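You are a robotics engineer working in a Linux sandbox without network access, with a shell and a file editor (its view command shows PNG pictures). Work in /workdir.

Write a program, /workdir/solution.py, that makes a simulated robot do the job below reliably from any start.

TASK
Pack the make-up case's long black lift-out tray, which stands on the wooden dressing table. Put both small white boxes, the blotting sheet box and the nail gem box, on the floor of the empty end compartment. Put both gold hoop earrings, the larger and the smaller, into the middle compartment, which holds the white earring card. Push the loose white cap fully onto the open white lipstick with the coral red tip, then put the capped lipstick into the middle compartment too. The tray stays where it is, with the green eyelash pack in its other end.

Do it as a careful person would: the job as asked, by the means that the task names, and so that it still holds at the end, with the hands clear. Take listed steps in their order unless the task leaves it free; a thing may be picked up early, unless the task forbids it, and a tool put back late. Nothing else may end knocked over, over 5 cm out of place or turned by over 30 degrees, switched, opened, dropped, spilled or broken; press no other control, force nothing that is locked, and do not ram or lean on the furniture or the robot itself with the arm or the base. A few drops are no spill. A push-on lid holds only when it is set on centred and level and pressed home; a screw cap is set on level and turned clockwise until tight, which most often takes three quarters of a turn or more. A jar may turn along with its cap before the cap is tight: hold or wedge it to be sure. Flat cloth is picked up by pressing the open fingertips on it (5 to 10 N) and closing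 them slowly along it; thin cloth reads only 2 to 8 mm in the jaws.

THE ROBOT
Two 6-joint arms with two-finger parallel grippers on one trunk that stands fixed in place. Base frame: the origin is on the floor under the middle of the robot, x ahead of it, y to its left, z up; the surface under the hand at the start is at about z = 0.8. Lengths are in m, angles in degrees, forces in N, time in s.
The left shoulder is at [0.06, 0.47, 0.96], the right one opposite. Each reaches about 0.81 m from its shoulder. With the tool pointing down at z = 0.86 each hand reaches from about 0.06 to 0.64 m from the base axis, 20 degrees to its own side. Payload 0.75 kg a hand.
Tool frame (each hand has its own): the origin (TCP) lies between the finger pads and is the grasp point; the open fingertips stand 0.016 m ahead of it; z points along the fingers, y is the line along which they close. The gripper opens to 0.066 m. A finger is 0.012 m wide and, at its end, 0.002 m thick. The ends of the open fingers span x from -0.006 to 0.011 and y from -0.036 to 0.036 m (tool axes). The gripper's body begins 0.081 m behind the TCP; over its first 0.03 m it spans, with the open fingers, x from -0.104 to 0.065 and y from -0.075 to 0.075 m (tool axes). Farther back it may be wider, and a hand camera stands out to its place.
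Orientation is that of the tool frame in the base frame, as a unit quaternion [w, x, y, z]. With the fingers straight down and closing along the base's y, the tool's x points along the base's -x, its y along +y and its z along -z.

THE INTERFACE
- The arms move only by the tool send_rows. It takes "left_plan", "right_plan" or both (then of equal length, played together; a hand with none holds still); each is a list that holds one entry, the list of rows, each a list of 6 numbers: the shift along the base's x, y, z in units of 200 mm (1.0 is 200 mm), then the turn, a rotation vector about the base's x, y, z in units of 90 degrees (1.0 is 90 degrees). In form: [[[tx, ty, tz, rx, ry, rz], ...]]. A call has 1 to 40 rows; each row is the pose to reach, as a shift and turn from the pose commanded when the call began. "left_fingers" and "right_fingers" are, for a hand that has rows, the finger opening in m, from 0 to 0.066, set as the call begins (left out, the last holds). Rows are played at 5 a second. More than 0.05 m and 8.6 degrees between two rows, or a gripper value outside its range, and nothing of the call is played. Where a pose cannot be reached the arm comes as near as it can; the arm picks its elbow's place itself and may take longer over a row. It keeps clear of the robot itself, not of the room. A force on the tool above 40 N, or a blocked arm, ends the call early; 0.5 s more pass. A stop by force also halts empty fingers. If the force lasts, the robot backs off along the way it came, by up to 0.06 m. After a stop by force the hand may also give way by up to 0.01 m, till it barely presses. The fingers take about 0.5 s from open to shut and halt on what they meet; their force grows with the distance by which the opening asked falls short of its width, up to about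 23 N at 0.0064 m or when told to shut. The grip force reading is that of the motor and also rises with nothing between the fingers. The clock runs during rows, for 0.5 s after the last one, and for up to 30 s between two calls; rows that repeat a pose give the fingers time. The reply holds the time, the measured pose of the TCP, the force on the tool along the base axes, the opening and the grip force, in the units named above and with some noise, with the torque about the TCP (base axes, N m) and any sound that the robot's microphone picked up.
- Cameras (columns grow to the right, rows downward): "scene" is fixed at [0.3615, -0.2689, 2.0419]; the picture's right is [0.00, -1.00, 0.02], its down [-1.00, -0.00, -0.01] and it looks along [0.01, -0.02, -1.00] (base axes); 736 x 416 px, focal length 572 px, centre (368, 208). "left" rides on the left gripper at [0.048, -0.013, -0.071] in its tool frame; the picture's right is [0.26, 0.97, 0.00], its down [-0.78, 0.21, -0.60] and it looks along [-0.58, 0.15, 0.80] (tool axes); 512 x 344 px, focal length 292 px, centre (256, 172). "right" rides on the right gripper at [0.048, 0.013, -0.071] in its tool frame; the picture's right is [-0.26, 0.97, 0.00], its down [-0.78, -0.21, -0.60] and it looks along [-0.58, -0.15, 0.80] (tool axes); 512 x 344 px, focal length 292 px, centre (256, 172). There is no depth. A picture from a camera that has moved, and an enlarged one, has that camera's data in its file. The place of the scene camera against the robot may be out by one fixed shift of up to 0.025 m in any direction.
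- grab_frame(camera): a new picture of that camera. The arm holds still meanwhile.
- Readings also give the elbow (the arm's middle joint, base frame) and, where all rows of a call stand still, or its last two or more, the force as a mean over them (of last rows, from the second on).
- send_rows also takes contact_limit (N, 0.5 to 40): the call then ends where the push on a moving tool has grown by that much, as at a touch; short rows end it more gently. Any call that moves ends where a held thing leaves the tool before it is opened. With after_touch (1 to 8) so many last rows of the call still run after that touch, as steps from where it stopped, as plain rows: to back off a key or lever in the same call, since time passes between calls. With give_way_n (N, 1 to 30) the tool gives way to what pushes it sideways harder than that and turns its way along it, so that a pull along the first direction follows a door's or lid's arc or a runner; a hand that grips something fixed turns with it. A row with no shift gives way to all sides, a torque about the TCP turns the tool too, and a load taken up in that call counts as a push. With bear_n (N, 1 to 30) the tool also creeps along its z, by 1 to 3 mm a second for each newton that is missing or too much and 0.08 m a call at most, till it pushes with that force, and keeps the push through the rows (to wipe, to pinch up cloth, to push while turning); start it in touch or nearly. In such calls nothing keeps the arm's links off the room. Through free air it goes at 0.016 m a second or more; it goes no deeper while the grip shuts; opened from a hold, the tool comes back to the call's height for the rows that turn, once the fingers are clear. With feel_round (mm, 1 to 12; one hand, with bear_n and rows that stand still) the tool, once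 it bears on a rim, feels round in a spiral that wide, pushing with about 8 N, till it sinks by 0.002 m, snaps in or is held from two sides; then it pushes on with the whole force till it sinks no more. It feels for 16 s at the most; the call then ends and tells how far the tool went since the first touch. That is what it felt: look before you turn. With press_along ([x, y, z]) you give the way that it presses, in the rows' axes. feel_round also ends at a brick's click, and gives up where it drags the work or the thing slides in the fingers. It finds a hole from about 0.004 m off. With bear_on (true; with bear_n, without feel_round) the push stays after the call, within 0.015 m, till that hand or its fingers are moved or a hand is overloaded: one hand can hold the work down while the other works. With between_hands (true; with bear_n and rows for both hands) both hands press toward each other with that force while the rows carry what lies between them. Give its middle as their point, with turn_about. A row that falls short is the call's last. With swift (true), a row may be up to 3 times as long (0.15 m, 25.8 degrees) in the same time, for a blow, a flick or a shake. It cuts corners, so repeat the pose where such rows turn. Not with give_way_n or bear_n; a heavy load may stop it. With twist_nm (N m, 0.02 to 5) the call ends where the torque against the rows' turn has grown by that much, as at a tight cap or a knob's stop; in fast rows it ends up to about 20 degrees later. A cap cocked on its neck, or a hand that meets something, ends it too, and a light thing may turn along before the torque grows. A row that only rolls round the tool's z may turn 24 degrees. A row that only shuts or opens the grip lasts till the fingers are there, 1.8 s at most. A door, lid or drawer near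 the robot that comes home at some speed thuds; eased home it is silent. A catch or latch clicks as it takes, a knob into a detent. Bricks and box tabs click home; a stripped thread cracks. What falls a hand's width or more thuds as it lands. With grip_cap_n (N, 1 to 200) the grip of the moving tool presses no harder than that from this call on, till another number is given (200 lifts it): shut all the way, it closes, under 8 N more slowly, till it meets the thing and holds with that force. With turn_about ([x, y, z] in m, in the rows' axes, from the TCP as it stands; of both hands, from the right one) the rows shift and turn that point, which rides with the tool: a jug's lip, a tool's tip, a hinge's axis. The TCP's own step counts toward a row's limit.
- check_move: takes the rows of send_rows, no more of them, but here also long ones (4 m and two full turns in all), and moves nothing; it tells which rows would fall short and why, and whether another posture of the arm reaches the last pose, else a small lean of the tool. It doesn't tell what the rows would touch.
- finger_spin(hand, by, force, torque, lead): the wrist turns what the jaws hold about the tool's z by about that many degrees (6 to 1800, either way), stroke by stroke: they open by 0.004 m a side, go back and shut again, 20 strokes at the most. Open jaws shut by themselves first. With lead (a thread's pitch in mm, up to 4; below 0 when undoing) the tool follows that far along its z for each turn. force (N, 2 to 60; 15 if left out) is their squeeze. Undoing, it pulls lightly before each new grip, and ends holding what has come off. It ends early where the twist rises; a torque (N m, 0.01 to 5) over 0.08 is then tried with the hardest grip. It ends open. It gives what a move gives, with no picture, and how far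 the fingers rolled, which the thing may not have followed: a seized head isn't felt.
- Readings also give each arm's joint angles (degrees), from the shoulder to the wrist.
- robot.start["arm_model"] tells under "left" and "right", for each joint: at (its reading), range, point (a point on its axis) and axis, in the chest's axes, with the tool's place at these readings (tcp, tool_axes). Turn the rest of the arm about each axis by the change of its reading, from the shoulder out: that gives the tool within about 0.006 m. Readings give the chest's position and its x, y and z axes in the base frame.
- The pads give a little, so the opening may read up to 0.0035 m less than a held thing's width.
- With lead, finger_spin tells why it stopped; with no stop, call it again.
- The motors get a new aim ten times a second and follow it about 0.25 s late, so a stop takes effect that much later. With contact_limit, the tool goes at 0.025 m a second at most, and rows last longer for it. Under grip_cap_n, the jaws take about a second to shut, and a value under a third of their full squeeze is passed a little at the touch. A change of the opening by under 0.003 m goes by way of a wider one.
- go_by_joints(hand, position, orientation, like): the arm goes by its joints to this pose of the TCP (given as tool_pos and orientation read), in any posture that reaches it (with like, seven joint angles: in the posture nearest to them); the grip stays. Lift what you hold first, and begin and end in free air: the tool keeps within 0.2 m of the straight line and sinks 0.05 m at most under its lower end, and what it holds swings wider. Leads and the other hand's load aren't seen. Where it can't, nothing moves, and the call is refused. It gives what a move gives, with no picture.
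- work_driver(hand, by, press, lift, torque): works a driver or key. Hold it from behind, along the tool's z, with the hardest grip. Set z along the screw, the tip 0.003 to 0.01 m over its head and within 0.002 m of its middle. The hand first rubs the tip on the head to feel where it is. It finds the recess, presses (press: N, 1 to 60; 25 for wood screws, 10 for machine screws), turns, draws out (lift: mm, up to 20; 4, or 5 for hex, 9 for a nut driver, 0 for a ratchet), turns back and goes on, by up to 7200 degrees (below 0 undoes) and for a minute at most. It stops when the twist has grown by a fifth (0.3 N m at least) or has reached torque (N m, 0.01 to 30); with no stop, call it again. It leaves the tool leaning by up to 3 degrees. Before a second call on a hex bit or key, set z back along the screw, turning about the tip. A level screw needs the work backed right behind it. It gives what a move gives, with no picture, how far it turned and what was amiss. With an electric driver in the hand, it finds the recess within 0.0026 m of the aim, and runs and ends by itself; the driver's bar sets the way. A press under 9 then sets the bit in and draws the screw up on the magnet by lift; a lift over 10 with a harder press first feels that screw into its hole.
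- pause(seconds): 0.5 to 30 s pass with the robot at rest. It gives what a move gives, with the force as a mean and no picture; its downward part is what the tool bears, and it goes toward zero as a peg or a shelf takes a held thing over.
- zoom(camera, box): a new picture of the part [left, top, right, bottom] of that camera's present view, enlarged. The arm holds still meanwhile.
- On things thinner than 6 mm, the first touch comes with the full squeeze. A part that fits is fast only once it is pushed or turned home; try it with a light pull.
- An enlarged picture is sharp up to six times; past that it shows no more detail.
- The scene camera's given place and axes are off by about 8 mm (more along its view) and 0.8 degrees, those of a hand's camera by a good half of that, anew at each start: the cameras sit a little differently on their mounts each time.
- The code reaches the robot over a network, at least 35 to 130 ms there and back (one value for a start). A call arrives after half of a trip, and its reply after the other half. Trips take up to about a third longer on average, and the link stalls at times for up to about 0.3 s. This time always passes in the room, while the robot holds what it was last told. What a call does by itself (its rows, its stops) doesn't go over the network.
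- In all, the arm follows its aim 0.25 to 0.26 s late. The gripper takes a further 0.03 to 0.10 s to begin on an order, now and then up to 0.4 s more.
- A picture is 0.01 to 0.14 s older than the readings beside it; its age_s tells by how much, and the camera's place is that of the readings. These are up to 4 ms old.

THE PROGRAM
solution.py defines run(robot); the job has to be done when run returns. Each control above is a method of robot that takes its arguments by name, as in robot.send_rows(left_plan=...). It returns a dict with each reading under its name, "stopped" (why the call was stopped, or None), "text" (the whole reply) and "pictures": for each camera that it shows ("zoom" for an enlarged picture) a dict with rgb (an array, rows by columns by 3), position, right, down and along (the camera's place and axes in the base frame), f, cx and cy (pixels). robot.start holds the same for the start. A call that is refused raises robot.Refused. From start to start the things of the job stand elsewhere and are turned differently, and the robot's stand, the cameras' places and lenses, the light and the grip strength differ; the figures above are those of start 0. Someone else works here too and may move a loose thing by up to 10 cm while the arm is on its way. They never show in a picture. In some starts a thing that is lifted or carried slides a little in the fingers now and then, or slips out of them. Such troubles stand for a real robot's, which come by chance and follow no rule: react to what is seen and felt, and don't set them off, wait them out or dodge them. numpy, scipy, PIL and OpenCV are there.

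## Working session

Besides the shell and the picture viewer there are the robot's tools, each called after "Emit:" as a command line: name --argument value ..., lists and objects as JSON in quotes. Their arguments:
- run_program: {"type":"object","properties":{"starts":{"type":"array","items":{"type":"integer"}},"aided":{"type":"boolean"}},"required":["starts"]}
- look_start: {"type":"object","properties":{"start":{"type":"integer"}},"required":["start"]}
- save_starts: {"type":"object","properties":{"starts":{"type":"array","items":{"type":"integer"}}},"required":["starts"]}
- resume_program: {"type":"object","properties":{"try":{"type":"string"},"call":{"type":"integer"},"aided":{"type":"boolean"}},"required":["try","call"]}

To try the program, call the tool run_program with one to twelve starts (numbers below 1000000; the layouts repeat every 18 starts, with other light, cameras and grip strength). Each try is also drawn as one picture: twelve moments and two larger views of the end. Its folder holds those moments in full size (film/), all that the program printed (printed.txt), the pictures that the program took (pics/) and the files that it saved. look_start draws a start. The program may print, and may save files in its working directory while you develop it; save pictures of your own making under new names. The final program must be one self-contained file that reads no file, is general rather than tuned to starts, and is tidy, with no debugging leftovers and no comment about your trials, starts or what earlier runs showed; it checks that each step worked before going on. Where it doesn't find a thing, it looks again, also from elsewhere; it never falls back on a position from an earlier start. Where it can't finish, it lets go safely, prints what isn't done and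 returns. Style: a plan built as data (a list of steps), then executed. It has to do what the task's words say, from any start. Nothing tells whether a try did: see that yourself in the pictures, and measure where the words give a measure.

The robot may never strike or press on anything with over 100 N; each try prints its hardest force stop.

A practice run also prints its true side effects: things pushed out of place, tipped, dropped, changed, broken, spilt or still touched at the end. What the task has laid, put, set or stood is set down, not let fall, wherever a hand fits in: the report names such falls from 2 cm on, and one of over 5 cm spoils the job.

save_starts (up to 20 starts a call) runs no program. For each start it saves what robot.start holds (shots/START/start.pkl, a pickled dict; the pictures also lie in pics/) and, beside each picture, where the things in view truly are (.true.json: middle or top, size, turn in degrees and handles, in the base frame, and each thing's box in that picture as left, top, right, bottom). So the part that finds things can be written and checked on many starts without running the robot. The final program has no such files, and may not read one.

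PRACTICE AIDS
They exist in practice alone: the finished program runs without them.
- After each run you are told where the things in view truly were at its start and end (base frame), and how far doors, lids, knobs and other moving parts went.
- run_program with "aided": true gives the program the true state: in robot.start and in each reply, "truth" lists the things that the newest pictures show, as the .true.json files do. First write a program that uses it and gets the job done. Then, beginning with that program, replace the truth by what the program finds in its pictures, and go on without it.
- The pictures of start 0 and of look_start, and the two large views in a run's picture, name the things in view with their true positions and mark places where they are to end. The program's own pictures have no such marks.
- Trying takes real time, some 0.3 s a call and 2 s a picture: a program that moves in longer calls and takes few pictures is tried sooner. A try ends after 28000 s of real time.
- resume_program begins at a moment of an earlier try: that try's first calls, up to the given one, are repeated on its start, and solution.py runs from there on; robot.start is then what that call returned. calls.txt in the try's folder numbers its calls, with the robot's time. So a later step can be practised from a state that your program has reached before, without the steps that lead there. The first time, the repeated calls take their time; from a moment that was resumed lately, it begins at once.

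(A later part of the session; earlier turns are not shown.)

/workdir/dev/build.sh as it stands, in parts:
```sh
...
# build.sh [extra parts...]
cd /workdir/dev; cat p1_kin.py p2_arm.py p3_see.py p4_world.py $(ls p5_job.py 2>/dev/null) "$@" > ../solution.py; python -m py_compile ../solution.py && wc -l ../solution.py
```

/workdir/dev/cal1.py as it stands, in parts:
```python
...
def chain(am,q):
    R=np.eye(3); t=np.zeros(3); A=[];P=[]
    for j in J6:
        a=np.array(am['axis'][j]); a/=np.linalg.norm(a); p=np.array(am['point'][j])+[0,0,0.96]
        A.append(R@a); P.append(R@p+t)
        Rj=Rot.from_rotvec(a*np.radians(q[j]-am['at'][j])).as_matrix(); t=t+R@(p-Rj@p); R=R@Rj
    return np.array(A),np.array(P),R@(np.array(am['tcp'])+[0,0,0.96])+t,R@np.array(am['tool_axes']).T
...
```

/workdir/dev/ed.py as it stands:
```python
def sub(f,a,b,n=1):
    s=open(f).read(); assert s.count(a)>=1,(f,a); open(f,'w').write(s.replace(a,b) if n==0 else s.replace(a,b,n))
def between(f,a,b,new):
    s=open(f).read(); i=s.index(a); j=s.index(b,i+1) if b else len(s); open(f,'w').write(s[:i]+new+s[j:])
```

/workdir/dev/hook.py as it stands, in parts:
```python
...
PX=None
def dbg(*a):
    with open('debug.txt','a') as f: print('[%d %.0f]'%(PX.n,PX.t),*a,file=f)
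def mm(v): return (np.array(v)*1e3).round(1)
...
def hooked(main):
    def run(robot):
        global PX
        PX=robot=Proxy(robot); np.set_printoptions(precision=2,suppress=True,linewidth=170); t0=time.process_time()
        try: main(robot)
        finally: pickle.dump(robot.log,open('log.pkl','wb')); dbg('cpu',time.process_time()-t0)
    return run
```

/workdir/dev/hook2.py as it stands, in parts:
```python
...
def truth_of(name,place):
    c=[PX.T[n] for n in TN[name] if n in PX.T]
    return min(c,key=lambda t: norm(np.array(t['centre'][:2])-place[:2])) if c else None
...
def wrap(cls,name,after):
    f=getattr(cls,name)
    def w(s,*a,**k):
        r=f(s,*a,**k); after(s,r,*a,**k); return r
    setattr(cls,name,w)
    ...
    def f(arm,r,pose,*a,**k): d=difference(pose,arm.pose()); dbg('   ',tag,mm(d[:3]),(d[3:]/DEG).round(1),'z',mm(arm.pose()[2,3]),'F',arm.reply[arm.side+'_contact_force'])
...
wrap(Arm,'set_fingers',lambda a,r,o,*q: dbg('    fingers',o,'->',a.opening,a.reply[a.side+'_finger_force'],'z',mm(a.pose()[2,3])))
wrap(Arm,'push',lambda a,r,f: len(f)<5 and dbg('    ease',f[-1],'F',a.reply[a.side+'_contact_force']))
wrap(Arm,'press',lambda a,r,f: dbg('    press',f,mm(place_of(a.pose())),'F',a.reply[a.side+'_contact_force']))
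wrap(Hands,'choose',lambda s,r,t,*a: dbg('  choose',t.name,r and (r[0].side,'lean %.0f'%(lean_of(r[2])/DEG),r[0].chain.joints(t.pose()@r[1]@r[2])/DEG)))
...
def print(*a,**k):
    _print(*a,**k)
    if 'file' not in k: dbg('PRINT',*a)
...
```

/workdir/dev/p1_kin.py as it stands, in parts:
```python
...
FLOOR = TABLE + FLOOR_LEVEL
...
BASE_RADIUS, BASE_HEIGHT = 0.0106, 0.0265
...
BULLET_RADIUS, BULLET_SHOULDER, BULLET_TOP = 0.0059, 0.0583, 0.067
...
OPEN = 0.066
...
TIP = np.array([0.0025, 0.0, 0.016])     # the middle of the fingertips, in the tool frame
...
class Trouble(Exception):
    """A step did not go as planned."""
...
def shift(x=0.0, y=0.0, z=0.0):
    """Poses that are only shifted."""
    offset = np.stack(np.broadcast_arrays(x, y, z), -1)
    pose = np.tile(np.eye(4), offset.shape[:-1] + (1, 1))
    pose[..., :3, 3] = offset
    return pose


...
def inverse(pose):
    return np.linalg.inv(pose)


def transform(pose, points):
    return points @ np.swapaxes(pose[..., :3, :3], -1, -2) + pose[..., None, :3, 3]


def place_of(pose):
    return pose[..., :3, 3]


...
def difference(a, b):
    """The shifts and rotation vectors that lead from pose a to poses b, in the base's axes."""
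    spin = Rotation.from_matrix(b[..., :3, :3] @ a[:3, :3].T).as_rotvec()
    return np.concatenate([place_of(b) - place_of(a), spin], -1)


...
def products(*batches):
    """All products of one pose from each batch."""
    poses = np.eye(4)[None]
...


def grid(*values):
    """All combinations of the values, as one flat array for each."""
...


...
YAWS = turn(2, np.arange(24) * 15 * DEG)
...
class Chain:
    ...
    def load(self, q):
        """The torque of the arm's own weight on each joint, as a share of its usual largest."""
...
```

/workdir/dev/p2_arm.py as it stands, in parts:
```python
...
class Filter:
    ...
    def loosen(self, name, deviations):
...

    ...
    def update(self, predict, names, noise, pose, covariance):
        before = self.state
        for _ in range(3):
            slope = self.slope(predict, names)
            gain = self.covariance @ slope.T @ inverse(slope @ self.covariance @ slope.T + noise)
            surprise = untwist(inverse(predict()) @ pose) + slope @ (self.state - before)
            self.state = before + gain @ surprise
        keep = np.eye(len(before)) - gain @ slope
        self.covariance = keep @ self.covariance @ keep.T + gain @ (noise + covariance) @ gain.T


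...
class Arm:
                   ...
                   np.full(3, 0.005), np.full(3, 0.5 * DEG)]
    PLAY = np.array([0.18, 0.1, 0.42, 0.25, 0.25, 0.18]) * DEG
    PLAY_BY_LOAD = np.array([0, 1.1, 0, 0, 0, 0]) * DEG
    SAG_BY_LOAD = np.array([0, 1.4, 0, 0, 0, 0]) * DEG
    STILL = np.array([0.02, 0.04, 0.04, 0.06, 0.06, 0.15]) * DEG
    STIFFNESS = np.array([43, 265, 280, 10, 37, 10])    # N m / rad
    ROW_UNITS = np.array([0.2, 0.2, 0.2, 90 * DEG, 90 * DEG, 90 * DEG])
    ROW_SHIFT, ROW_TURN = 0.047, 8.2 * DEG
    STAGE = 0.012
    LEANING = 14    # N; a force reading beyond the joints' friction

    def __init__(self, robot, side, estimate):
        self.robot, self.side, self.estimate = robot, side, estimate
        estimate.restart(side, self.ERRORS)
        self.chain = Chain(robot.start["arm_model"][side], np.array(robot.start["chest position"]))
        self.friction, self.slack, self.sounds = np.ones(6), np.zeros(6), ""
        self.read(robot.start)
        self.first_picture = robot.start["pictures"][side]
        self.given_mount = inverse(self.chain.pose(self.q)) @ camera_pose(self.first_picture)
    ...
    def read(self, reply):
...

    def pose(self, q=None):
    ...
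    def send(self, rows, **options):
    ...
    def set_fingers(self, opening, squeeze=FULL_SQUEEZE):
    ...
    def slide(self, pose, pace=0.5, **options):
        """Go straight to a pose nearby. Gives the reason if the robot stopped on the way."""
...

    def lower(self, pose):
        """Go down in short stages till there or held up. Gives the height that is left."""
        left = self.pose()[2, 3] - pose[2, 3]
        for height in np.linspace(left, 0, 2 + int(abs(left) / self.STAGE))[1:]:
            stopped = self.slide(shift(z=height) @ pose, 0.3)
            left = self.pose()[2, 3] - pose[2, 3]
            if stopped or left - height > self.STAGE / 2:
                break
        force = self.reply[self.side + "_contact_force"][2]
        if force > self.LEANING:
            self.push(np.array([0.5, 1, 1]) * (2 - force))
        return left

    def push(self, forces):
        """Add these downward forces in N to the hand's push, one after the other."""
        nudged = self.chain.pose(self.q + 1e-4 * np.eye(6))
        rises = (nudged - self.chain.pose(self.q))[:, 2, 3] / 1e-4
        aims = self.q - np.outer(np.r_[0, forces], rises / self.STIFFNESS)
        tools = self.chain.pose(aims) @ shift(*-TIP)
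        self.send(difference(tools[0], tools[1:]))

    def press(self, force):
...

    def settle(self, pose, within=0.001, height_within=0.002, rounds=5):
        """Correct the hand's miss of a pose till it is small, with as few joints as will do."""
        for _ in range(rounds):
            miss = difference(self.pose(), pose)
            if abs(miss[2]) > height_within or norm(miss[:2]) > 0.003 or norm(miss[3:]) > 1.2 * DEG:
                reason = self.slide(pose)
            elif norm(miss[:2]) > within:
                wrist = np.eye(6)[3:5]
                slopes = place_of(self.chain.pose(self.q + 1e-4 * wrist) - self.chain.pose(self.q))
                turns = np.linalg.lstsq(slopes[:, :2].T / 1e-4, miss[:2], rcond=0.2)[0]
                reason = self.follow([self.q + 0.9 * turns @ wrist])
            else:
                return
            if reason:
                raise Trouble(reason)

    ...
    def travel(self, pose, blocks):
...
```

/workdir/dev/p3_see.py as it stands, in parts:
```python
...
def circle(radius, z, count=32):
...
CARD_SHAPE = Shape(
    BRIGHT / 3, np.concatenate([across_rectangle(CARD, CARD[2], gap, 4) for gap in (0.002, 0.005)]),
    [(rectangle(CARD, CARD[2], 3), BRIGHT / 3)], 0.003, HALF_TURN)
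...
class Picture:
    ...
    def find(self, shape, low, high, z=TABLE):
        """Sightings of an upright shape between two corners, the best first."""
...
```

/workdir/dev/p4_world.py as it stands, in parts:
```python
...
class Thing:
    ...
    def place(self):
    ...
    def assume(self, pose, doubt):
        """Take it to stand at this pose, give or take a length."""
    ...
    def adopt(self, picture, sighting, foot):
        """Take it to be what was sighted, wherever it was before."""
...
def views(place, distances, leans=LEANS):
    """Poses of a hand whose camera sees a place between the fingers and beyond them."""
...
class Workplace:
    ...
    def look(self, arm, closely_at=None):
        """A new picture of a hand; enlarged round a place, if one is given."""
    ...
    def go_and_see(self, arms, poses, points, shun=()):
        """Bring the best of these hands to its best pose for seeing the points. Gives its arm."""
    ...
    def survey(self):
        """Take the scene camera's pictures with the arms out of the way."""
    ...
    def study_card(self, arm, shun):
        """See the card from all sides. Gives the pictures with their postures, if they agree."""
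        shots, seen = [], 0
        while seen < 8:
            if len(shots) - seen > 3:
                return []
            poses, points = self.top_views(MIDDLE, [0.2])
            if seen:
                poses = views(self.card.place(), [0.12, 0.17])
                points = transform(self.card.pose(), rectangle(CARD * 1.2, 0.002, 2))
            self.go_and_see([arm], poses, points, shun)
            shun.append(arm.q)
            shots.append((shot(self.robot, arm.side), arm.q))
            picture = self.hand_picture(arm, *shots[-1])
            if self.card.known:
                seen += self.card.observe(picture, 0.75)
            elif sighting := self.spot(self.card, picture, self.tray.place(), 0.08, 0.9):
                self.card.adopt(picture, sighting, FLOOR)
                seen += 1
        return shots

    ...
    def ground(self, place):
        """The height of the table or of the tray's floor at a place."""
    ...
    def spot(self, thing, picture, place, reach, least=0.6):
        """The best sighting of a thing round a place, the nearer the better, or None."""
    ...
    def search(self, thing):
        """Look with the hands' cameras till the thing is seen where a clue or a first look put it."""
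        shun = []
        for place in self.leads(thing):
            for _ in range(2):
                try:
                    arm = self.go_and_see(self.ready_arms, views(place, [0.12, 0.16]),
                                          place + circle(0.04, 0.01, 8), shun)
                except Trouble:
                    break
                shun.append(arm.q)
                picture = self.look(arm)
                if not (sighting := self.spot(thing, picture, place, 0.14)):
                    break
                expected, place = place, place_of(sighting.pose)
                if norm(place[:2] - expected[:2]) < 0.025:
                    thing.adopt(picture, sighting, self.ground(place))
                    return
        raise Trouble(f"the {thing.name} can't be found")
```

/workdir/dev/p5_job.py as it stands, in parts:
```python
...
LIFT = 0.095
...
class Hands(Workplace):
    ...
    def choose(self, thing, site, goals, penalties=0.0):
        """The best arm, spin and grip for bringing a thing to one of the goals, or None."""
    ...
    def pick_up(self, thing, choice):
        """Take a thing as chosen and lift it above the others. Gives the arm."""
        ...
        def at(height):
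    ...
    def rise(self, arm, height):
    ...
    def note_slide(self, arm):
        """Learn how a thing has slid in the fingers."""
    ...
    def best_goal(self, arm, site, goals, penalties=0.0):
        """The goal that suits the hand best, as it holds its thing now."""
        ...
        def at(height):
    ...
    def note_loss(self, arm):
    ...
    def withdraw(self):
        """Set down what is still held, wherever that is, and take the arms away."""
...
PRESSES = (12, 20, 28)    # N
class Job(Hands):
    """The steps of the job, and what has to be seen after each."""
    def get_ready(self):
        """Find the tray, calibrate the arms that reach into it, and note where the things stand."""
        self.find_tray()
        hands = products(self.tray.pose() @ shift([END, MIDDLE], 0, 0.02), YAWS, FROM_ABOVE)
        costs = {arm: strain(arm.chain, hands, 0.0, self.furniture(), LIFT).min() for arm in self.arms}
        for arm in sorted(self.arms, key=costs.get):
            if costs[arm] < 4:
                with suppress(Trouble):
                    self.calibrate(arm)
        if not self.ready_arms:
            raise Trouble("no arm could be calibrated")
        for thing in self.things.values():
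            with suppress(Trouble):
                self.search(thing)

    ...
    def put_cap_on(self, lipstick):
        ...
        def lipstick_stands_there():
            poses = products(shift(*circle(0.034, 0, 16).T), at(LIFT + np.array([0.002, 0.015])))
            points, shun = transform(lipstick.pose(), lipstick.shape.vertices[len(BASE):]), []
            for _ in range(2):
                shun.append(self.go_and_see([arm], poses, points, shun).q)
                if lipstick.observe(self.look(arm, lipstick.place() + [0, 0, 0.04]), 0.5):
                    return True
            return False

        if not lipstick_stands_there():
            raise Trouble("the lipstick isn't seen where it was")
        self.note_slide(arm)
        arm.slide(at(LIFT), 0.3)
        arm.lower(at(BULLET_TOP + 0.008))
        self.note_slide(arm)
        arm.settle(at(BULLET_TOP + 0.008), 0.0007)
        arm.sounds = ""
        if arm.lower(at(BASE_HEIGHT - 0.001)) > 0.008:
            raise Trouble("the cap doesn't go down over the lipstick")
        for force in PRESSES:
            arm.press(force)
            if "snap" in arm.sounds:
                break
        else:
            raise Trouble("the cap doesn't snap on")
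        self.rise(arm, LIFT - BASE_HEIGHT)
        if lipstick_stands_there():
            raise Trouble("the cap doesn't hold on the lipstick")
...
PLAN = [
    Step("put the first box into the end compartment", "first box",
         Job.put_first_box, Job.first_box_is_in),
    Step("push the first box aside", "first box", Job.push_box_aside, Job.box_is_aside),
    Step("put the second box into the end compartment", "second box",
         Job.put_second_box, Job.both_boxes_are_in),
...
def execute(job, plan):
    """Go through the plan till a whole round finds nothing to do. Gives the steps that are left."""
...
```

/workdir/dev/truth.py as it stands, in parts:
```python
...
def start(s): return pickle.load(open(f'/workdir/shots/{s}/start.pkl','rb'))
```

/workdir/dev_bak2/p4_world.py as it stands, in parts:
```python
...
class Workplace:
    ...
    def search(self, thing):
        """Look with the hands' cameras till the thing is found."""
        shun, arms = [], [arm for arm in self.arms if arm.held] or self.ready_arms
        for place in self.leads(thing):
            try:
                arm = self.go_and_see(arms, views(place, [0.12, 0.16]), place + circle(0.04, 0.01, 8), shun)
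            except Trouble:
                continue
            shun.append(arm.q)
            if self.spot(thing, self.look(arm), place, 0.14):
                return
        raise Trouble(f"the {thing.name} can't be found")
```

```bash
cd /workdir/dev; cat > t_desc.py <<'E'
import pickle,sys,re,glob,numpy as np
np.set_printoptions(precision=1,suppress=True,linewidth=200)
for run in sys.argv[1:]:
  for d in sorted(glob.glob(f'/workdir/runs/{run}')):
    L=pickle.load(open(d+'/log.pkl','rb')); txt=open(d+'/debug.txt').read().split('\n')
    for i,l in enumerate(txt):
        if 'held cap' in l and i+1<len(txt) and 'settle' in txt[i+1]:
            n0=int(re.match(r'\[(\d+)',txt[i+1])[1]); nxt=[t for t in txt[i+2:i+6] if 'lower' in t][0]; n1=int(re.match(r'\[(\d+)',nxt)[1])
            lip=[t for t in txt[:i] if 'lipstick OK' in t][-1]; e=lambda s: np.array(re.search(r'err \[([^\]]*)\]',s)[1].split(),float)
            print(d[-11:],'capErr-lipErr',(e(l)-e(lip))[:2],'q',re.search(r'OK (\S+)',lip)[1],'settle',re.search(r'settle (\[[^\]]*\])',txt[i+1])[1],end=' | ')
            for n in range(n0+1,n1+1):
                k=L[n][1]; r=L[n][2]; h='left' if 'left_plan' in k else 'right'
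                print((k['miss'][:3]*1e3) if 'miss' in k else 'ease','F%.0f'%r[h+'_contact_force'][2],end=' ')
            print()
E
python t_desc.py '018_*' '016_*' '015_*' | cut -c1-230
```

```text
018_start20 capErr-lipErr [ 1.3 -0.3] q 0.70/1.00 settle [-0.5 -1.3  1.9] | [-0.6  1.  -0.9] F6 [-0.3 -2.2  1.1] F6 [-1.   1.1 -0.4] F7 [3.7 1.2 9. ] F14 
018_start20 capErr-lipErr [ 0.2 -0.9] q 0.71/1.00 settle [3.2 2.3 0.7] | [-1.2 -1.1 -1. ] F6 [0.1 0.3 0.3] F6 [ 0.4 -0.4  1.3] F6 [-1.   0.  -0.5] F6 [0.6 0.9 1.2] F9 
018_start22 capErr-lipErr [0. 0.] q 0.85/1.00 settle [ 0.8  0.5 -1.2] | [ 0.2  0.  -0.8] F8 [-0.2 -0.5  0.4] F8 [0.2 0.4 0.1] F8 [ 0.5 -1.1  0.6] F8 [0.1 0.6 1.6] F11 
018_start24 capErr-lipErr [ 0.  -0.2] q 0.87/1.00 settle [-0.7 -0.1 -1.1] | [-0.6 -0.1  1.2] F6 [0.1 0.9 0.7] F7 [-0.5 -0.6 -0.3] F7 [-0.  -0.8 -0.8] F6 [0.6 0.9 0.8] F7 
018_start29 capErr-lipErr [ 2.  -1.4] q 0.98/1.00 settle [ 0.6 -0.3  2. ] | [ 1.3 -0.3  0.5] F6 [ 0.2 -0.5  0.1] F6 [0.7 0.3 0.5] F6 [-0.6  0.1  0.6] F6 [0.5 0.1 0.2] F10 
018_start31 capErr-lipErr [0.2 0.6] q 0.95/1.00 settle [-0.2 -0.5 -0.5] | [-2.   0.9 -0.5] F6 [ 0.   0.3 -0. ] F7 [ 0.2 -0.4 -0.3] F8 [-0.   0.1  0.2] F8 [ 0.6 -0.7  1.6] F13 
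018_start32 capErr-lipErr [ 1.  -0.6] q 0.72/1.00 settle [-0.8 -0.1  2.2] | [0.6 0.4 1.7] F6 [-0.2  0.3 -0.3] F7 [-0.3 -0.   0.4] F6 [-0.3  0.4 -0.4] F7 [0.3 0.4 0.3] F8 
018_start34 capErr-lipErr [ 0.4 -0.1] q 1.05/1.00 settle [ 0.2 -0.  -0.8] | [-0.5  0.2  1.4] F6 [-0.3 -0.4 -0. ] F7 [ 1.7  0.  -0.2] F10 [2.7 1.4 8.3] F18 ease F2 
018_start34 capErr-lipErr [ 0.1 -0.9] q 1.04/1.00 settle [ 0.5 -0.3  1.3] | [ 0.7 -1.4  2.5] F7 [ 0.2 -0.5 -0.5] F8 [-0.5  0.3  0.6] F7 [ 0.3  0.1 -0.9] F7 [ 0.1 -0.4  1. ] F7 
018_start36 capErr-lipErr [ 1.6 -0.2] q 0.91/1.00 settle [ 3.4 -1.5  0.8] | [-1.2 -0.2 -0.1] F7 [-0.6 -1.  -1.3] F6 [-0.1  0.5  0.6] F6 [ 0.6 -0.4  0.1] F6 [ 0.3 -0.3  1.2] F12 
018_start39 capErr-lipErr [-0.6  0. ] q 1.00/1.00 settle [-0.2  0.1 -0.6] | [-0.7  1.  -1.8] F5 [-0.   0.   1.1] F6 [0.7 0.3 0.3] F6 [-0.8 -0.5  0.2] F6 [0.3 0.4 3. ] F12 
018_start40 capErr-lipErr [0.7 0. ] q 0.88/1.00 settle [-0.3 -0.1  2.3] | [-0.1  0.7 -0.6] F7 [ 0.4 -0.1  1.2] F8 [ 0.3 -0.  -0.2] F11 [-0.7 -0.9 -0.6] F7 [0.2 1.2 1.5] F13 
018_start41 capErr-lipErr [ 0.6 -1. ] q 0.87/1.00 settle [-0.2  0.1 -1.2] | [-0.2 -0.7  0.2] F7 [0.9 0.1 0.2] F7 [ 0.4 -0.3 -0.1] F8 [-0.  -0.4 -0.1] F8 [-0.1 -0.3  0.8] F7 
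016_start18 capErr-lipErr [1.3 0. ] q 0.96/1.00 settle [0.3 0.3 1.4] | [ 1.1  0.5 -0.6] F6 [-0.4 -1.3  0.2] F6 [0.5 0.9 0.3] F8 [ 0.3 -0.7 -0.3] F7 [0.2 0.7 1.7] F12 
016_start19 capErr-lipErr [ 1.5 -0.6] q 0.95/1.00 settle [-0.6  0.4 -0.3] | [-0.4  0.1  0.2] F7 [ 0.7  0.2 -0.2] F6 [-0.1 -0.3  0.1] F8 [-0.3  0.4  0.7] F7 [0.3 0.3 1.2] F12 
016_start21 capErr-lipErr [-0.3 -0.1] q 0.99/1.00 settle [0.5 0.2 1.5] | [0.2 0.3 0.5] F6 [-0.2 -0.  -0.7] F5 [ 0.1 -0.4  0.6] F6 [-0.2 -0.9 -0.3] F6 [0.9 0.6 2.3] F10 
016_start23 capErr-lipErr [-0.5 -0.8] q 0.78/1.00 settle [ 0.1 -0.5 -1. ] | [-0.4  0.  -0.1] F7 [0.6 0.9 0. ] F6 [-0.8 -0.   0.4] F6 [ 0.9  0.2 -0.6] F7 [0.4 0.1 1.9] F9 
016_start25 capErr-lipErr [ 0.3 -0.4] q 0.94/1.00 settle [0.4 0.  1.5] | [-1.  -0.5 -0.6] F8 [ 0.4  0.5 -0. ] F7 [-0.7 -0.4  0.1] F7 [-0.4 -0.2 -0.3] F8 [ 0.6 -0.6  1.6] F11 
016_start26 capErr-lipErr [0.4 0. ] q 0.99/1.00 settle [ 0.3 -0.4  0.9] | [ 0.1  0.7 -0.6] F6 [0.8 0.6 0.6] F6 [-0.5 -0.  -0. ] F6 [-0.2 -0.7  0.1] F6 [-0.1  0.8  1.4] F10 
016_start27 capErr-lipErr [0.  0.2] q 0.82/1.00 settle [ 0.1  0.2 -1.5] | [0.  0.5 0. ] F6 [-0.  -1.1  0. ] F7 [0.1 0.4 1.5] F8 [-0.1  0.3 -1.3] F5 [1.  0.6 1.9] F11 
016_start28 capErr-lipErr [-1.1 -0.2] q 0.77/1.00 settle [ 0.4 -0.3 -1.6] | [-0.7  0.3 -0.7] F6 [-0.8  0.1 -0.3] F6 [ 0.3 -1.6  0.4] F8 [1.3 0.4 2.5] F10 
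015_start12 capErr-lipErr [ 0.3 -0.3] q 0.95/1.00 settle [-0.6 -0.  -2. ] | [0.8 0.4 0.9] F6 [0.1 0.1 0.1] F6 [-0.1 -0.2 -0.2] F6 [0.7 0.5 1.6] F9 
015_start13 capErr-lipErr [ 1.  -0.6] q 1.00/1.00 settle [-0.4  0.3 -0.7] | [-0.5  0.7 -0.1] F7 [-0.  -0.5 -0.4] F7 [ 0.6 -0.4  1.2] F11 [-0.4  1.1 -1.5] F7 [-0.  -0.   1.3] F11 
015_start15 capErr-lipErr [-0.6  0.1] q 0.92/0.95 settle [ 0.  -0.4 -1.4] | [0.5 1.4 1.5] F8 [ 0.7 -1.   1.5] F7 [ 1.   0.5 -0.7] F7 [-1.3 -0.2 -1.5] F6 [-0.   0.4  2.6] F9 
015_start16 capErr-lipErr [2.6 0.2] q 0.93/0.55 settle [ 0.1 -1.5  0.4] | [ 1.2 -0.5 -0.3] F7 [-0.5 -0.3  0.3] F7 [0.5 0.7 1.5] F8 [-1.1 -0.9 -1.9] F6 [1.7 0.8 2.8] F11 
015_start17 capErr-lipErr [1.5 0. ] q 0.96/0.94 settle [-0.4 -0.1 -0.4] | [0.1 0.  0.6] F7 [-0.1  0.5  0.4] F8 [ 1.  -0.2 -0.7] F8 [-0.4 -0.4  0.2] F8 [0.1 0.5 1.1] F10 
/015_start2 capErr-lipErr [-0.8  0.3] q 0.80/0.62 settle [-0.1 -0.7 -1.2] | [-0.8  0.2  0.3] F7 [-0.5  0.3  0.6] F6 [ 0.7 -0.3 -0.3] F8 [-0.7  0.3 -0.5] F5 [ 0.6 -0.2  0.9] F7 
/015_start3 capErr-lipErr [-0.5  0.8] q 1.03/1.00 settle [-0.5 -0.2  0.6] | [-0.3 -0.1 -0.1] F6 [-0.  -0.1 -0.3] F4 [ 0.9 -0.   0.5] F6 [-0.7 -0.7  0.3] F6 [ 0.4 -0.3  3.9] F12 
/015_start4 capErr-lipErr [ 0.4 -0.1] q 0.94/0.98 settle [-0.   0.7  0. ] | [1.2 0.7 0.7] F7 [ 0.6 -0.8  0.1] F8 [-0.5 -0.1  0.3] F8 [ 0.7 -0.1 -0.8] F8 [0.6 0.6 0.6] F11 
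/015_start5 capErr-lipErr [-0.5 -0.2] q 0.89/1.00 settle [ 0.6 -0.2  0.2] | [-0.9  0.5  0.3] F7 [-0.3 -0.7 -0.7] F7 [0.  0.3 0.3] F7 [0.4 0.  0.1] F8 [ 0.8 -0.7  1.6] F12 
/015_start6 capErr-lipErr [-0.3  1. ] q 0.64/0.55 settle [ 0.7  0.1 -1.6] | [0.8 0.3 0.7] F6 [ 0.1  0.1 -0.3] F6 [-0.2 -0.2  1.3] F7 [ 0.7 -0.6  1.7] F9 
/015_start9 capErr-lipErr [ 0.7 -0.3] q 0.97/1.00 settle [-0.2 -0.2 -0.2] | [0.  0.  0.2] F6 [-0.3 -0.2 -0.2] F6 [ 1.3 -0.3  0.5] F6 [-0.6  0.5 -0.9] F7 [ 0.5 -0.7  1.4] F9 
```

```bash
cd /workdir/runs; grep -A2 " ease " 016_*/debug.txt 018_*/debug.txt | cut -c1-170; echo; grep -h " lower " 016_*/debug.txt 018_*/debug.txt | sed 's/.*lower \[\([^]]*\)\].*z \([0-9.]*\) F \[.*, \([-0-9.]*\)\]/\1 \2 \3/' | awk '$3>3.5' | sort -k3 -n | tr '\n' ';'; echo; for s in 24 34 32; do grep -E "STEP|  in |choose|PRINT" 018_start$s/debug.txt | head -32 | cut -c1-130 | grep -v "STEP.*hoop"; echo; done
```

```text
016_start20/debug.txt:[321 505]     ease -16.8 F [-1.9, -2.8, 0.9]
016_start20/debug.txt-[321 505]     lower [-0.2  1.2  3.4] [ 0.7  0.3 -0.8] z 827.1 F [-1.9, -2.8, 0.9]
016_start20/debug.txt-[321 505] let_go right
--
016_start21/debug.txt:[162 259]     ease -17.4 F [2.7, -6.7, 5.6]
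016_start21/debug.txt-[162 259]     lower [ 1.9 -3.9 11.6] [-1.1 -0.8 -0.3] z 822.1 F [2.7, -6.7, 5.6]
016_start21/debug.txt-[162 259] let_go left
--
016_start22/debug.txt:[209 358]     ease -13.6 F [-5.7, -1.0, -1.8]
016_start22/debug.txt-[209 358]     lower [-0.4 -0.4  1.4] [ 0.2 -0.  -0.1] z 798.4 F [-5.7, -1.0, -1.8]
016_start22/debug.txt-[210 359]     fingers 0 -> 0.0024 z 799.0
--
016_start26/debug.txt:[205 319]     ease -12.7 F [-5.1, -2.0, 3.9]
016_start26/debug.txt-[205 319]     lower [0.6 0.3 3. ] [ 0.1 -0.2 -0.2] z 800.0 F [-5.1, -2.0, 3.9]
016_start26/debug.txt-[206 320]     fingers 0 -> 0.0026 z 800.2
--
016_start34/debug.txt:[126 198]     ease -18.9 F [-2.4, -2.9, 2.7]
016_start34/debug.txt-[126 198]     lower [0.8 1.2 6.5] [ 0.2 -0.4 -0.1] z 815.8 F [-2.4, -2.9, 2.7]
016_start34/debug.txt-[126 198] let_go right
--
016_start34/debug.txt:[206 297]     ease -28.4 F [-4.2, -9.2, 4.7]
016_start34/debug.txt-[206 297]     lower [ 2.4  4.4 10.1] [ 1.4 -1.1  0.1] z 819.7 F [-4.2, -9.2, 4.7]
016_start34/debug.txt-[206 297] let_go right
--
016_start34/debug.txt:[222 317]     ease -14.7 F [1.2, -0.3, 8.9]
016_start34/debug.txt-[222 317]     lower [0.6 0.7 2.9] [ 0.2 -0.3  0.1] z 799.9 F [1.2, -0.3, 8.9]
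016_start34/debug.txt-[223 318]     fingers 0 -> 0.0031 z 799.8
--
018_start22/debug.txt:[208 312]     ease -15.2 F [-1.7, -1.0, 9.0]
018_start22/debug.txt-[208 312]     lower [0.7 1.4 2.4] [ 0.5 -0.2 -0.3] z 799.4 F [-1.7, -1.0, 9.0]
018_start22/debug.txt-[209 313]     fingers 0 -> 0.0024 27.6 z 799.4
--
018_start32/debug.txt:[194 303]     ease -12.4 F [-2.1, -1.7, 3.4]
018_start32/debug.txt-[194 303]     lower [1.8 0.2 3.2] [ 0.6 -0.2 -0.3] z 800.6 F [-2.1, -1.7, 3.4]
018_start32/debug.txt-[195 304]     fingers 0 -> 0.0023 33.2 z 800.6
--
018_start34/debug.txt:[205 291]     ease -16.0 F [-1.2, -1.6, 6.5]
018_start34/debug.txt-[205 291]     lower [0.7 1.8 2.5] [ 0.1 -0.4  0.1] z 799.5 F [-1.2, -1.6, 6.5]
018_start34/debug.txt-[206 292]     fingers 0 -> 0.0027 23.9 z 799.7
--
018_start34/debug.txt:[237 336]     ease -12.6 F [-6.7, 4.9, -0.4]
018_start34/debug.txt-[237 336]     lower [ 1.5 -1.8  3.7] [-0.4 -0.6 -0.1] z 801.1 F [-6.7, 4.9, -0.4]
018_start34/debug.txt-[238 337]     fingers 0 -> 0.0027 23.9 z 801.0
--
018_start34/debug.txt:[284 398]     ease -16.3 F [-3.7, -2.7, 2.4]
018_start34/debug.txt-[284 398]     lower [ 9.6  1.9 20.8] [ 0.2 -3.   1.3] z 870.0 F [-3.7, -2.7, 2.4]
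018_start34/debug.txt-[284 398] PRINT While trying to push the cap onto the lipstick: the cap doesn't go down over the lipstick.
--
018_start40/debug.txt:[214 328]     ease -16.0 F [6.6, 1.7, 8.0]
018_start40/debug.txt-[214 328]     lower [ 0.8 -0.9  3.2] [-0.3 -0.3  0.2] z 800.2 F [6.6, 1.7, 8.0]
018_start40/debug.txt-[215 329]     fingers 0 -> 0.0024 31.1 z 800.0
--
018_start41/debug.txt:[166 257]     ease -13.0 F [-1.0, 0.3, 6.9]
018_start41/debug.txt-[166 257]     lower [0.5 0.1 2.4] [-0.4 -0.3  0.7] z 799.4 F [-1.0, 0.3, 6.9]
018_start41/debug.txt-[167 258]     fingers 0 -> 0.0041 33.0 z 799.6

 0.3 -1.4  3.6 801.9 13.2; 0.7 -0.6  3.6 801.4 10.1;-0.   0.2  3.6 802.3 8.1;-0.9  1.2  3.6 801.9 12.9;0.3 0.7 3.6 903.5 3.9; 1.5 -1.8  3.7 801.1 -0.4;1.  0.5 3.7 800.7 10.8; 0.1 -0.6  3.8 802.5 10.0; 0.1 -0.7  3.8 800.8 13.3;0.1 0.  3.8 802.9 9.3; 0.1 -0.4  3.9 803.4 9.3; 0.9 -0.5  4.  801.8 10.6;1.8 0.1 4.  813.0 12.5;-0.2 -0.2  4.3 814.8 11.1;-0.1  0.1  4.6 815.1 9.9;-0.1 -2.1  4.6 815.3 11.0;0.3 0.1 4.7 803.8 10.1; 0.5 -0.5  5.2 802.2 12.7;0.6 1.4 5.2 804.3 10.3; 0.1 -0.8  5.5 814.9 11.8;0.3 0.  5.6 802.6 10.7;-0.2 -0.6  5.8 815.6 10.2;-0.7  0.2  5.8 815.4 12.8;0.8 1.2 6.5 815.8 2.7;0.2 0.1 6.6 817.3 13.7; 0.7 -1.4  8.  818.2 10.0; 2.4  4.4 10.1 819.7 4.7; 1.9 -3.9 11.6 822.1 5.6; 3.7  1.2 19.3 869.4 13.9;-0.4  0.6 19.7 827.1 -1.0; 9.6  1.9 20.8 870.0 2.4;
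[57 105] === STEP put the first box into the end compartment
[60 110]   in first box False [234.8  64.6   0. ] 19.3
[60 110]   in first box False [234.8  64.6   0. ] 19.3
[63 115]   choose first box None
[63 115]   in first box False [234.8  64.7   0. ] 19.3
[63 115]   choose first box ('left', 'lean 10', array([-42.96,  27.43, 106.93, -10.7 ,  38.66,  49.87]))
[91 152]   in first box False [ 4.1 10.1  3. ] 0.2
[91 152]   in first box False [ 4.1 10.1  3. ] 0.2
[94 156]   choose first box ('right', 'lean 0', array([ 58.68,  49.36,  66.64,   0.  ,  64.  , -17.3 ]))
[94 156]   choose first box ('right', 'lean 0', array([ 58.68,  49.36,  66.64,   0.  ,  64.  , -17.3 ]))
[119 186]   in first box True [-119.6  -12.1    3. ] -0.7
[119 186]   in second box False [359.7  27.1   0. ] -75.1
[119 186]   in first box True [-119.6  -12.1    3. ] -0.7
[119 186] === STEP push the first box aside
[121 188]   in first box True [-119.7  -12.1    3. ] -0.6
[121 188]   in first box True [-119.7  -12.1    3. ] -0.6
[121 188]   in second box False [359.6  27.2   0. ] -75.1
[121 188]   in first box True [-119.7  -12.1    3. ] -0.6
[121 188]   in second box False [359.6  27.2   0. ] -75.1
[121 188]   in first box True [-119.7  -12.1    3. ] -0.6
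[138 209]   in first box True [-119.7  -39.7    3. ] 0.1
[138 209] === STEP put the second box into the end compartment
[141 215]   in first box True [-119.7  -39.7    3. ] 0.1
[141 215]   in second box False [358.1  25.3   0. ] -75.2
[141 215]   choose second box None
[141 215]   in second box False [358.1  25.3   0. ] -75.2
[141 215]   choose second box ('left', 'lean 5', array([-27.59,  27.29, 106.56,   3.54,  41.79, -30.7 ]))
[170 253]   in first box True [-119.8  -39.7    3. ] 0.1
[170 253]   in second box False [ 4.8 10.   3. ] 0.1
[170 253]   choose second box ('right', 'lean 0', array([ 58.9 ,  49.79,  65.83,   0.  ,  64.38, -17.13]))
[170 253]   choose second box ('right', 'lean 0', array([ 58.9 ,  49.79,  65.83,   0.  ,  64.38, -17.13]))
[195 285]   in first box True [-120.1  -39.8    3. ] 0.1

[62 103] === STEP put the first box into the end compartment
[65 108]   in first box False [370.8 -88.2   0. ] 51.0
[65 108]   in first box False [370.8 -88.2   0. ] 51.0
[68 113]   choose first box None
[68 113]   in first box False [369.1 -89.6   0. ] 51.0
[68 113]   choose first box ('left', 'lean 5', array([-30.08,  21.11, 116.42,  -1.08,  37.52,   8.37]))
[93 144]   in first box False [ 6.3 -9.5  3. ] -0.0
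[93 144]   in first box False [ 6.3 -9.5  3. ] -0.0
[96 150]   choose first box ('right', 'lean 0', array([ 62.5 ,  42.7 ,  78.88,   0.  ,  58.42, -28.7 ]))
[96 150]   choose first box ('right', 'lean 0', array([ 62.5 ,  42.7 ,  78.88,   0.  ,  58.42, -28.7 ]))
[121 180]   in first box True [-120.2  -11.7    3. ] 0.4
[121 180]   in second box False [238.1 -95.8   0. ] 13.0
[121 180]   in first box True [-120.2  -11.7    3. ] 0.4
[121 180] === STEP push the first box aside
[123 182]   in first box True [-120.   -11.7    3. ] 0.4
[123 182]   in first box True [-120.   -11.7    3. ] 0.4
[123 182]   in second box False [238.1 -95.7   0. ] 13.0
[123 182]   in first box True [-120.   -11.7    3. ] 0.4
[123 182]   in second box False [238.1 -95.7   0. ] 13.0
[123 182]   in first box True [-120.   -11.7    3. ] 0.4
[140 205]   in first box True [-119.9  -41.6    3. ] 0.1
[140 205] === STEP put the second box into the end compartment
[143 212]   in first box True [-119.9  -41.6    3. ] 0.1
[143 212]   in second box False [239. -96.   0.] 13.0
[143 212]   choose second box None
[143 212]   in second box False [239. -96.   0.] 13.0
[143 212]   choose second box ('left', 'lean 5', array([-43.66,  34.8 ,  93.78,  -3.64,  47.25,  34.75]))
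[168 243]   in first box True [-119.9  -41.6    3. ] 0.1
[168 243]   in second box False [4.9 9.9 3. ] 0.5
[168 243]   choose second box ('right', 'lean 0', array([ 64.14,  41.23,  81.53,   0.  ,  57.24, -27.35]))
[168 243]   choose second box ('right', 'lean 0', array([ 64.14,  41.23,  81.53,   0.  ,  57.24, -27.35]))
[194 276]   in first box True [-119.9  -41.6    3. ] 0.1

[59 109] === STEP put the first box into the end compartment
[62 115]   in first box False [-293.  -30.    0.] 107.0
[62 115]   in first box False [-293.  -30.    0.] 107.0
[64 118]   choose first box ('left', 'lean 0', array([-37.96,  27.2 , 106.58,   0.  ,  46.22, -54.56]))
[64 118]   choose first box ('left', 'lean 0', array([-37.96,  27.2 , 106.58,   0.  ,  46.22, -54.56]))
[88 150]   in first box True [-117.2   12.7    3. ] 179.6
[88 150]   in second box False [-342.2  106.     0. ] 129.7
[88 150]   in first box True [-117.2   12.7    3. ] 179.6
[88 150] === STEP push the first box aside
[90 152]   in first box True [-116.7   13.4    3. ] 179.6
[90 152]   in first box True [-116.7   13.4    3. ] 179.6
[90 152]   in second box False [-342.1  106.     0. ] 129.7
[90 152]   in first box True [-116.7   13.4    3. ] 179.6
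[90 152]   in second box False [-342.1  106.     0. ] 129.7
[90 152]   in first box True [-116.7   13.4    3. ] 179.6
[107 175]   in first box True [-116.6   38.4    3. ] 179.7
[107 175]   in first box True [-116.6   38.4    3. ] 179.7
[107 175]   in second box False [-342.4  103.3    0. ] 129.6
[107 175]   in first box True [-116.6   38.4    3. ] 179.7
[107 175]   in second box False [-342.4  103.3    0. ] 129.6
[107 175]   in first box True [-116.6   38.4    3. ] 179.7
[124 196]   in first box True [-117.9   41.     3. ] 179.9
[124 196] === STEP put the second box into the end compartment
[126 199]   in first box True [-117.8   41.     3. ] 179.9
[126 199]   in second box False [-343.6  105.9    0. ] 129.6
[126 199]   choose second box ('left', 'lean 0', array([-21.87,  40.9 ,  82.85,   0.  ,  56.25, -61.01]))
[126 199]   choose second box ('left', 'lean 0', array([-21.87,  40.9 ,  82.85,   0.  ,  56.25, -61.01]))
[155 240]   in first box True [-117.7   41.     3. ] 179.9
[155 240]   in second box True [-118.3  -21.9    3. ] -179.3
[157 243]   in first hoop False [-167.5  155.7    0. ] 90.5
[157 243]   in first hoop False [-167.5  155.7    0. ] 90.5
```

```bash
cd /workdir/dev; python - <<'E'
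from ed import *
between('p2_arm.py','    def lower(self, pose):','    def settle(','''    def lower(self, pose):
        """Go down in short stages till there or held up. Gives the height that is left."""
        left = self.pose()[2, 3] - pose[2, 3]
        for height in np.linspace(left, 0, 2 + int(abs(left) / self.STAGE))[1:]:
            stopped = self.slide(shift(z=height) @ pose, 0.3)
            left = self.pose()[2, 3] - pose[2, 3]
            if stopped or left - height > self.STAGE / 2:
                break
        if not stopped and (leaning := left - height - self.TOUCH) > 0.001:
            self.send(np.outer([0.5, 1], [0, 0, leaning, 0, 0, 0]))
        return left

    def press(self, force):
        """Push straight down with about this force in N, and ease off again."""
        nudged = self.chain.pose(self.q + 1e-4 * np.eye(6))
        rises = (nudged - self.chain.pose(self.q))[:, 2, 3] / 1e-4
        forces = np.interp(np.arange(15), [0, 5, 10, 14], [0, force, force, 0])
        tools = self.chain.pose(self.q - np.outer(forces, rises / self.STIFFNESS)) @ shift(*-TIP)
        self.send(difference(tools[0], tools[1:]))

''')
sub('p2_arm.py','''    STAGE = 0.012
    LEANING = 14    # N; a force reading beyond the joints' friction
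''','''    STAGE = 0.012
    TOUCH = 0.002    # how far the aim may lie below a hand that is held up
''')
sub('p4_world.py','''            elif sighting := self.spot(self.card, picture, self.tray.place(), 0.08, 0.9):
                self.card.adopt(picture, sighting, FLOOR)
                seen += 1
''','''                continue
            picture.blocks, middle = [], self.tray.place()[:2]
            found = picture.find(CARD_SHAPE, middle - 0.09, middle + 0.09, FLOOR)
            if found and found[0].quality > 0.9:
                self.card.adopt(picture, found[0], FLOOR)
                seen += 1
''')
sub('p4_world.py','''        for _ in range(3):
            before = estimate''','''        for _ in range(2):
            before = estimate''')
sub('p5_job.py','''        for arm in sorted(self.arms, key=costs.get):
            if costs[arm] < 4:''','''        for arm in 2 * sorted(self.arms, key=costs.get):
            if costs[arm] < 4 and not arm.calibrated:''')
between('p5_job.py','        if not lipstick_stands_there():','        for force in PRESSES:','''        def cap_goes_down():
            if not lipstick_stands_there():
                raise Trouble("the lipstick isn't seen where it was")
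            self.note_slide(arm)
            arm.slide(at(LIFT), 0.3)
            arm.lower(at(BULLET_TOP + 0.008))
            self.note_slide(arm)
            arm.settle(at(BULLET_TOP + 0.008), 0.0007)
            arm.sounds = ""
            if (height_left := arm.lower(at(BASE_HEIGHT - 0.001))) > 0.008:
                self.rise(arm, LIFT - BASE_HEIGHT - height_left)
                lipstick.loosen(0.003)
            return height_left <= 0.008

        if not any(cap_goes_down() for _ in range(3)):
            raise Trouble("the cap doesn't go down over the lipstick")
''')
sub('hook2.py',"wrap(Arm,'push',lambda a,r,f: len(f)<5 and dbg('    ease',f[-1],'F',a.reply[a.side+'_contact_force']))\n","")
E
cat > x_hoop.py <<'E'

def experiment(robot):
    job=Job(robot); job.get_ready(); execute(job,PLAN[:3])
    rng=np.random.default_rng(int(abs(robot.start['left_tool_pos'][0])*1e4)+int(abs(robot.start['right_contact_force'][0])*10))
    for name in('first hoop','second hoop'):
        hoop=job.things[name]; job.search(hoop); key='hoop%d'%round(truth_of(name,hoop.place())['size'][0]*1000)
        for i in range(3):
            try:
                for _ in range(30):
                    goals=shift(rng.uniform(-.2,.2),rng.uniform(-.06,.06),.06)@YAWS
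                    if c:=job.choose(hoop,job.tray,goals): break
                arm=job.pick_up(hoop,c); g=job.best_goal(arm,job.tray,goals)
                job.travel(arm,shift(z=.04)@job.tray.pose()@g@inverse(arm.hold))
            except Trouble as e: dbg('PRINT',e)
            arm.set_fingers(.02); p=place_of(arm.pose()@arm.hold); 
            if arm.held: job.note_loss(arm)
            n=PX.n; arm.set_fingers(OPEN); robot.pause(seconds=1); job.look(arm); job.survey()
            t=PX.T[key]; c=np.array(t['centre']); loc=transform(inverse(job.tray.pose()),np.array([c,p]))
            dbg('LANDED',n,key,'in tray',mm(loc[0]),'from',mm(loc[1]),'tilt',t['tilt'],t)
            if c[2]<.7: break
            shun=[]
            for k in range(4):
                a=job.go_and_see(job.ready_arms,products(shift(*c),shift(*grid([-.03,0,.03],[-.03,0,.03])),views(np.zeros(3),[.15])),c+circle(.03,0,8),shun); shun.append(a.q); job.look(a); dbg('PIC',key)
            if min(t['tilt'],180-t['tilt'])>5 or c[2]>.81: break
            hoop.assume(shift(*c[:2],job.ground(c)),.01)
            try: job.search(hoop)
            except Trouble: break
            if not job.choose(hoop,job.tray,shift(z=.06)@YAWS): dbg('PRINT no grip'); break
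    job.withdraw()
run=hooked(experiment)
E
./build.sh hook.py hook2.py x_hoop.py
```

```text
1861 ../solution.py
```

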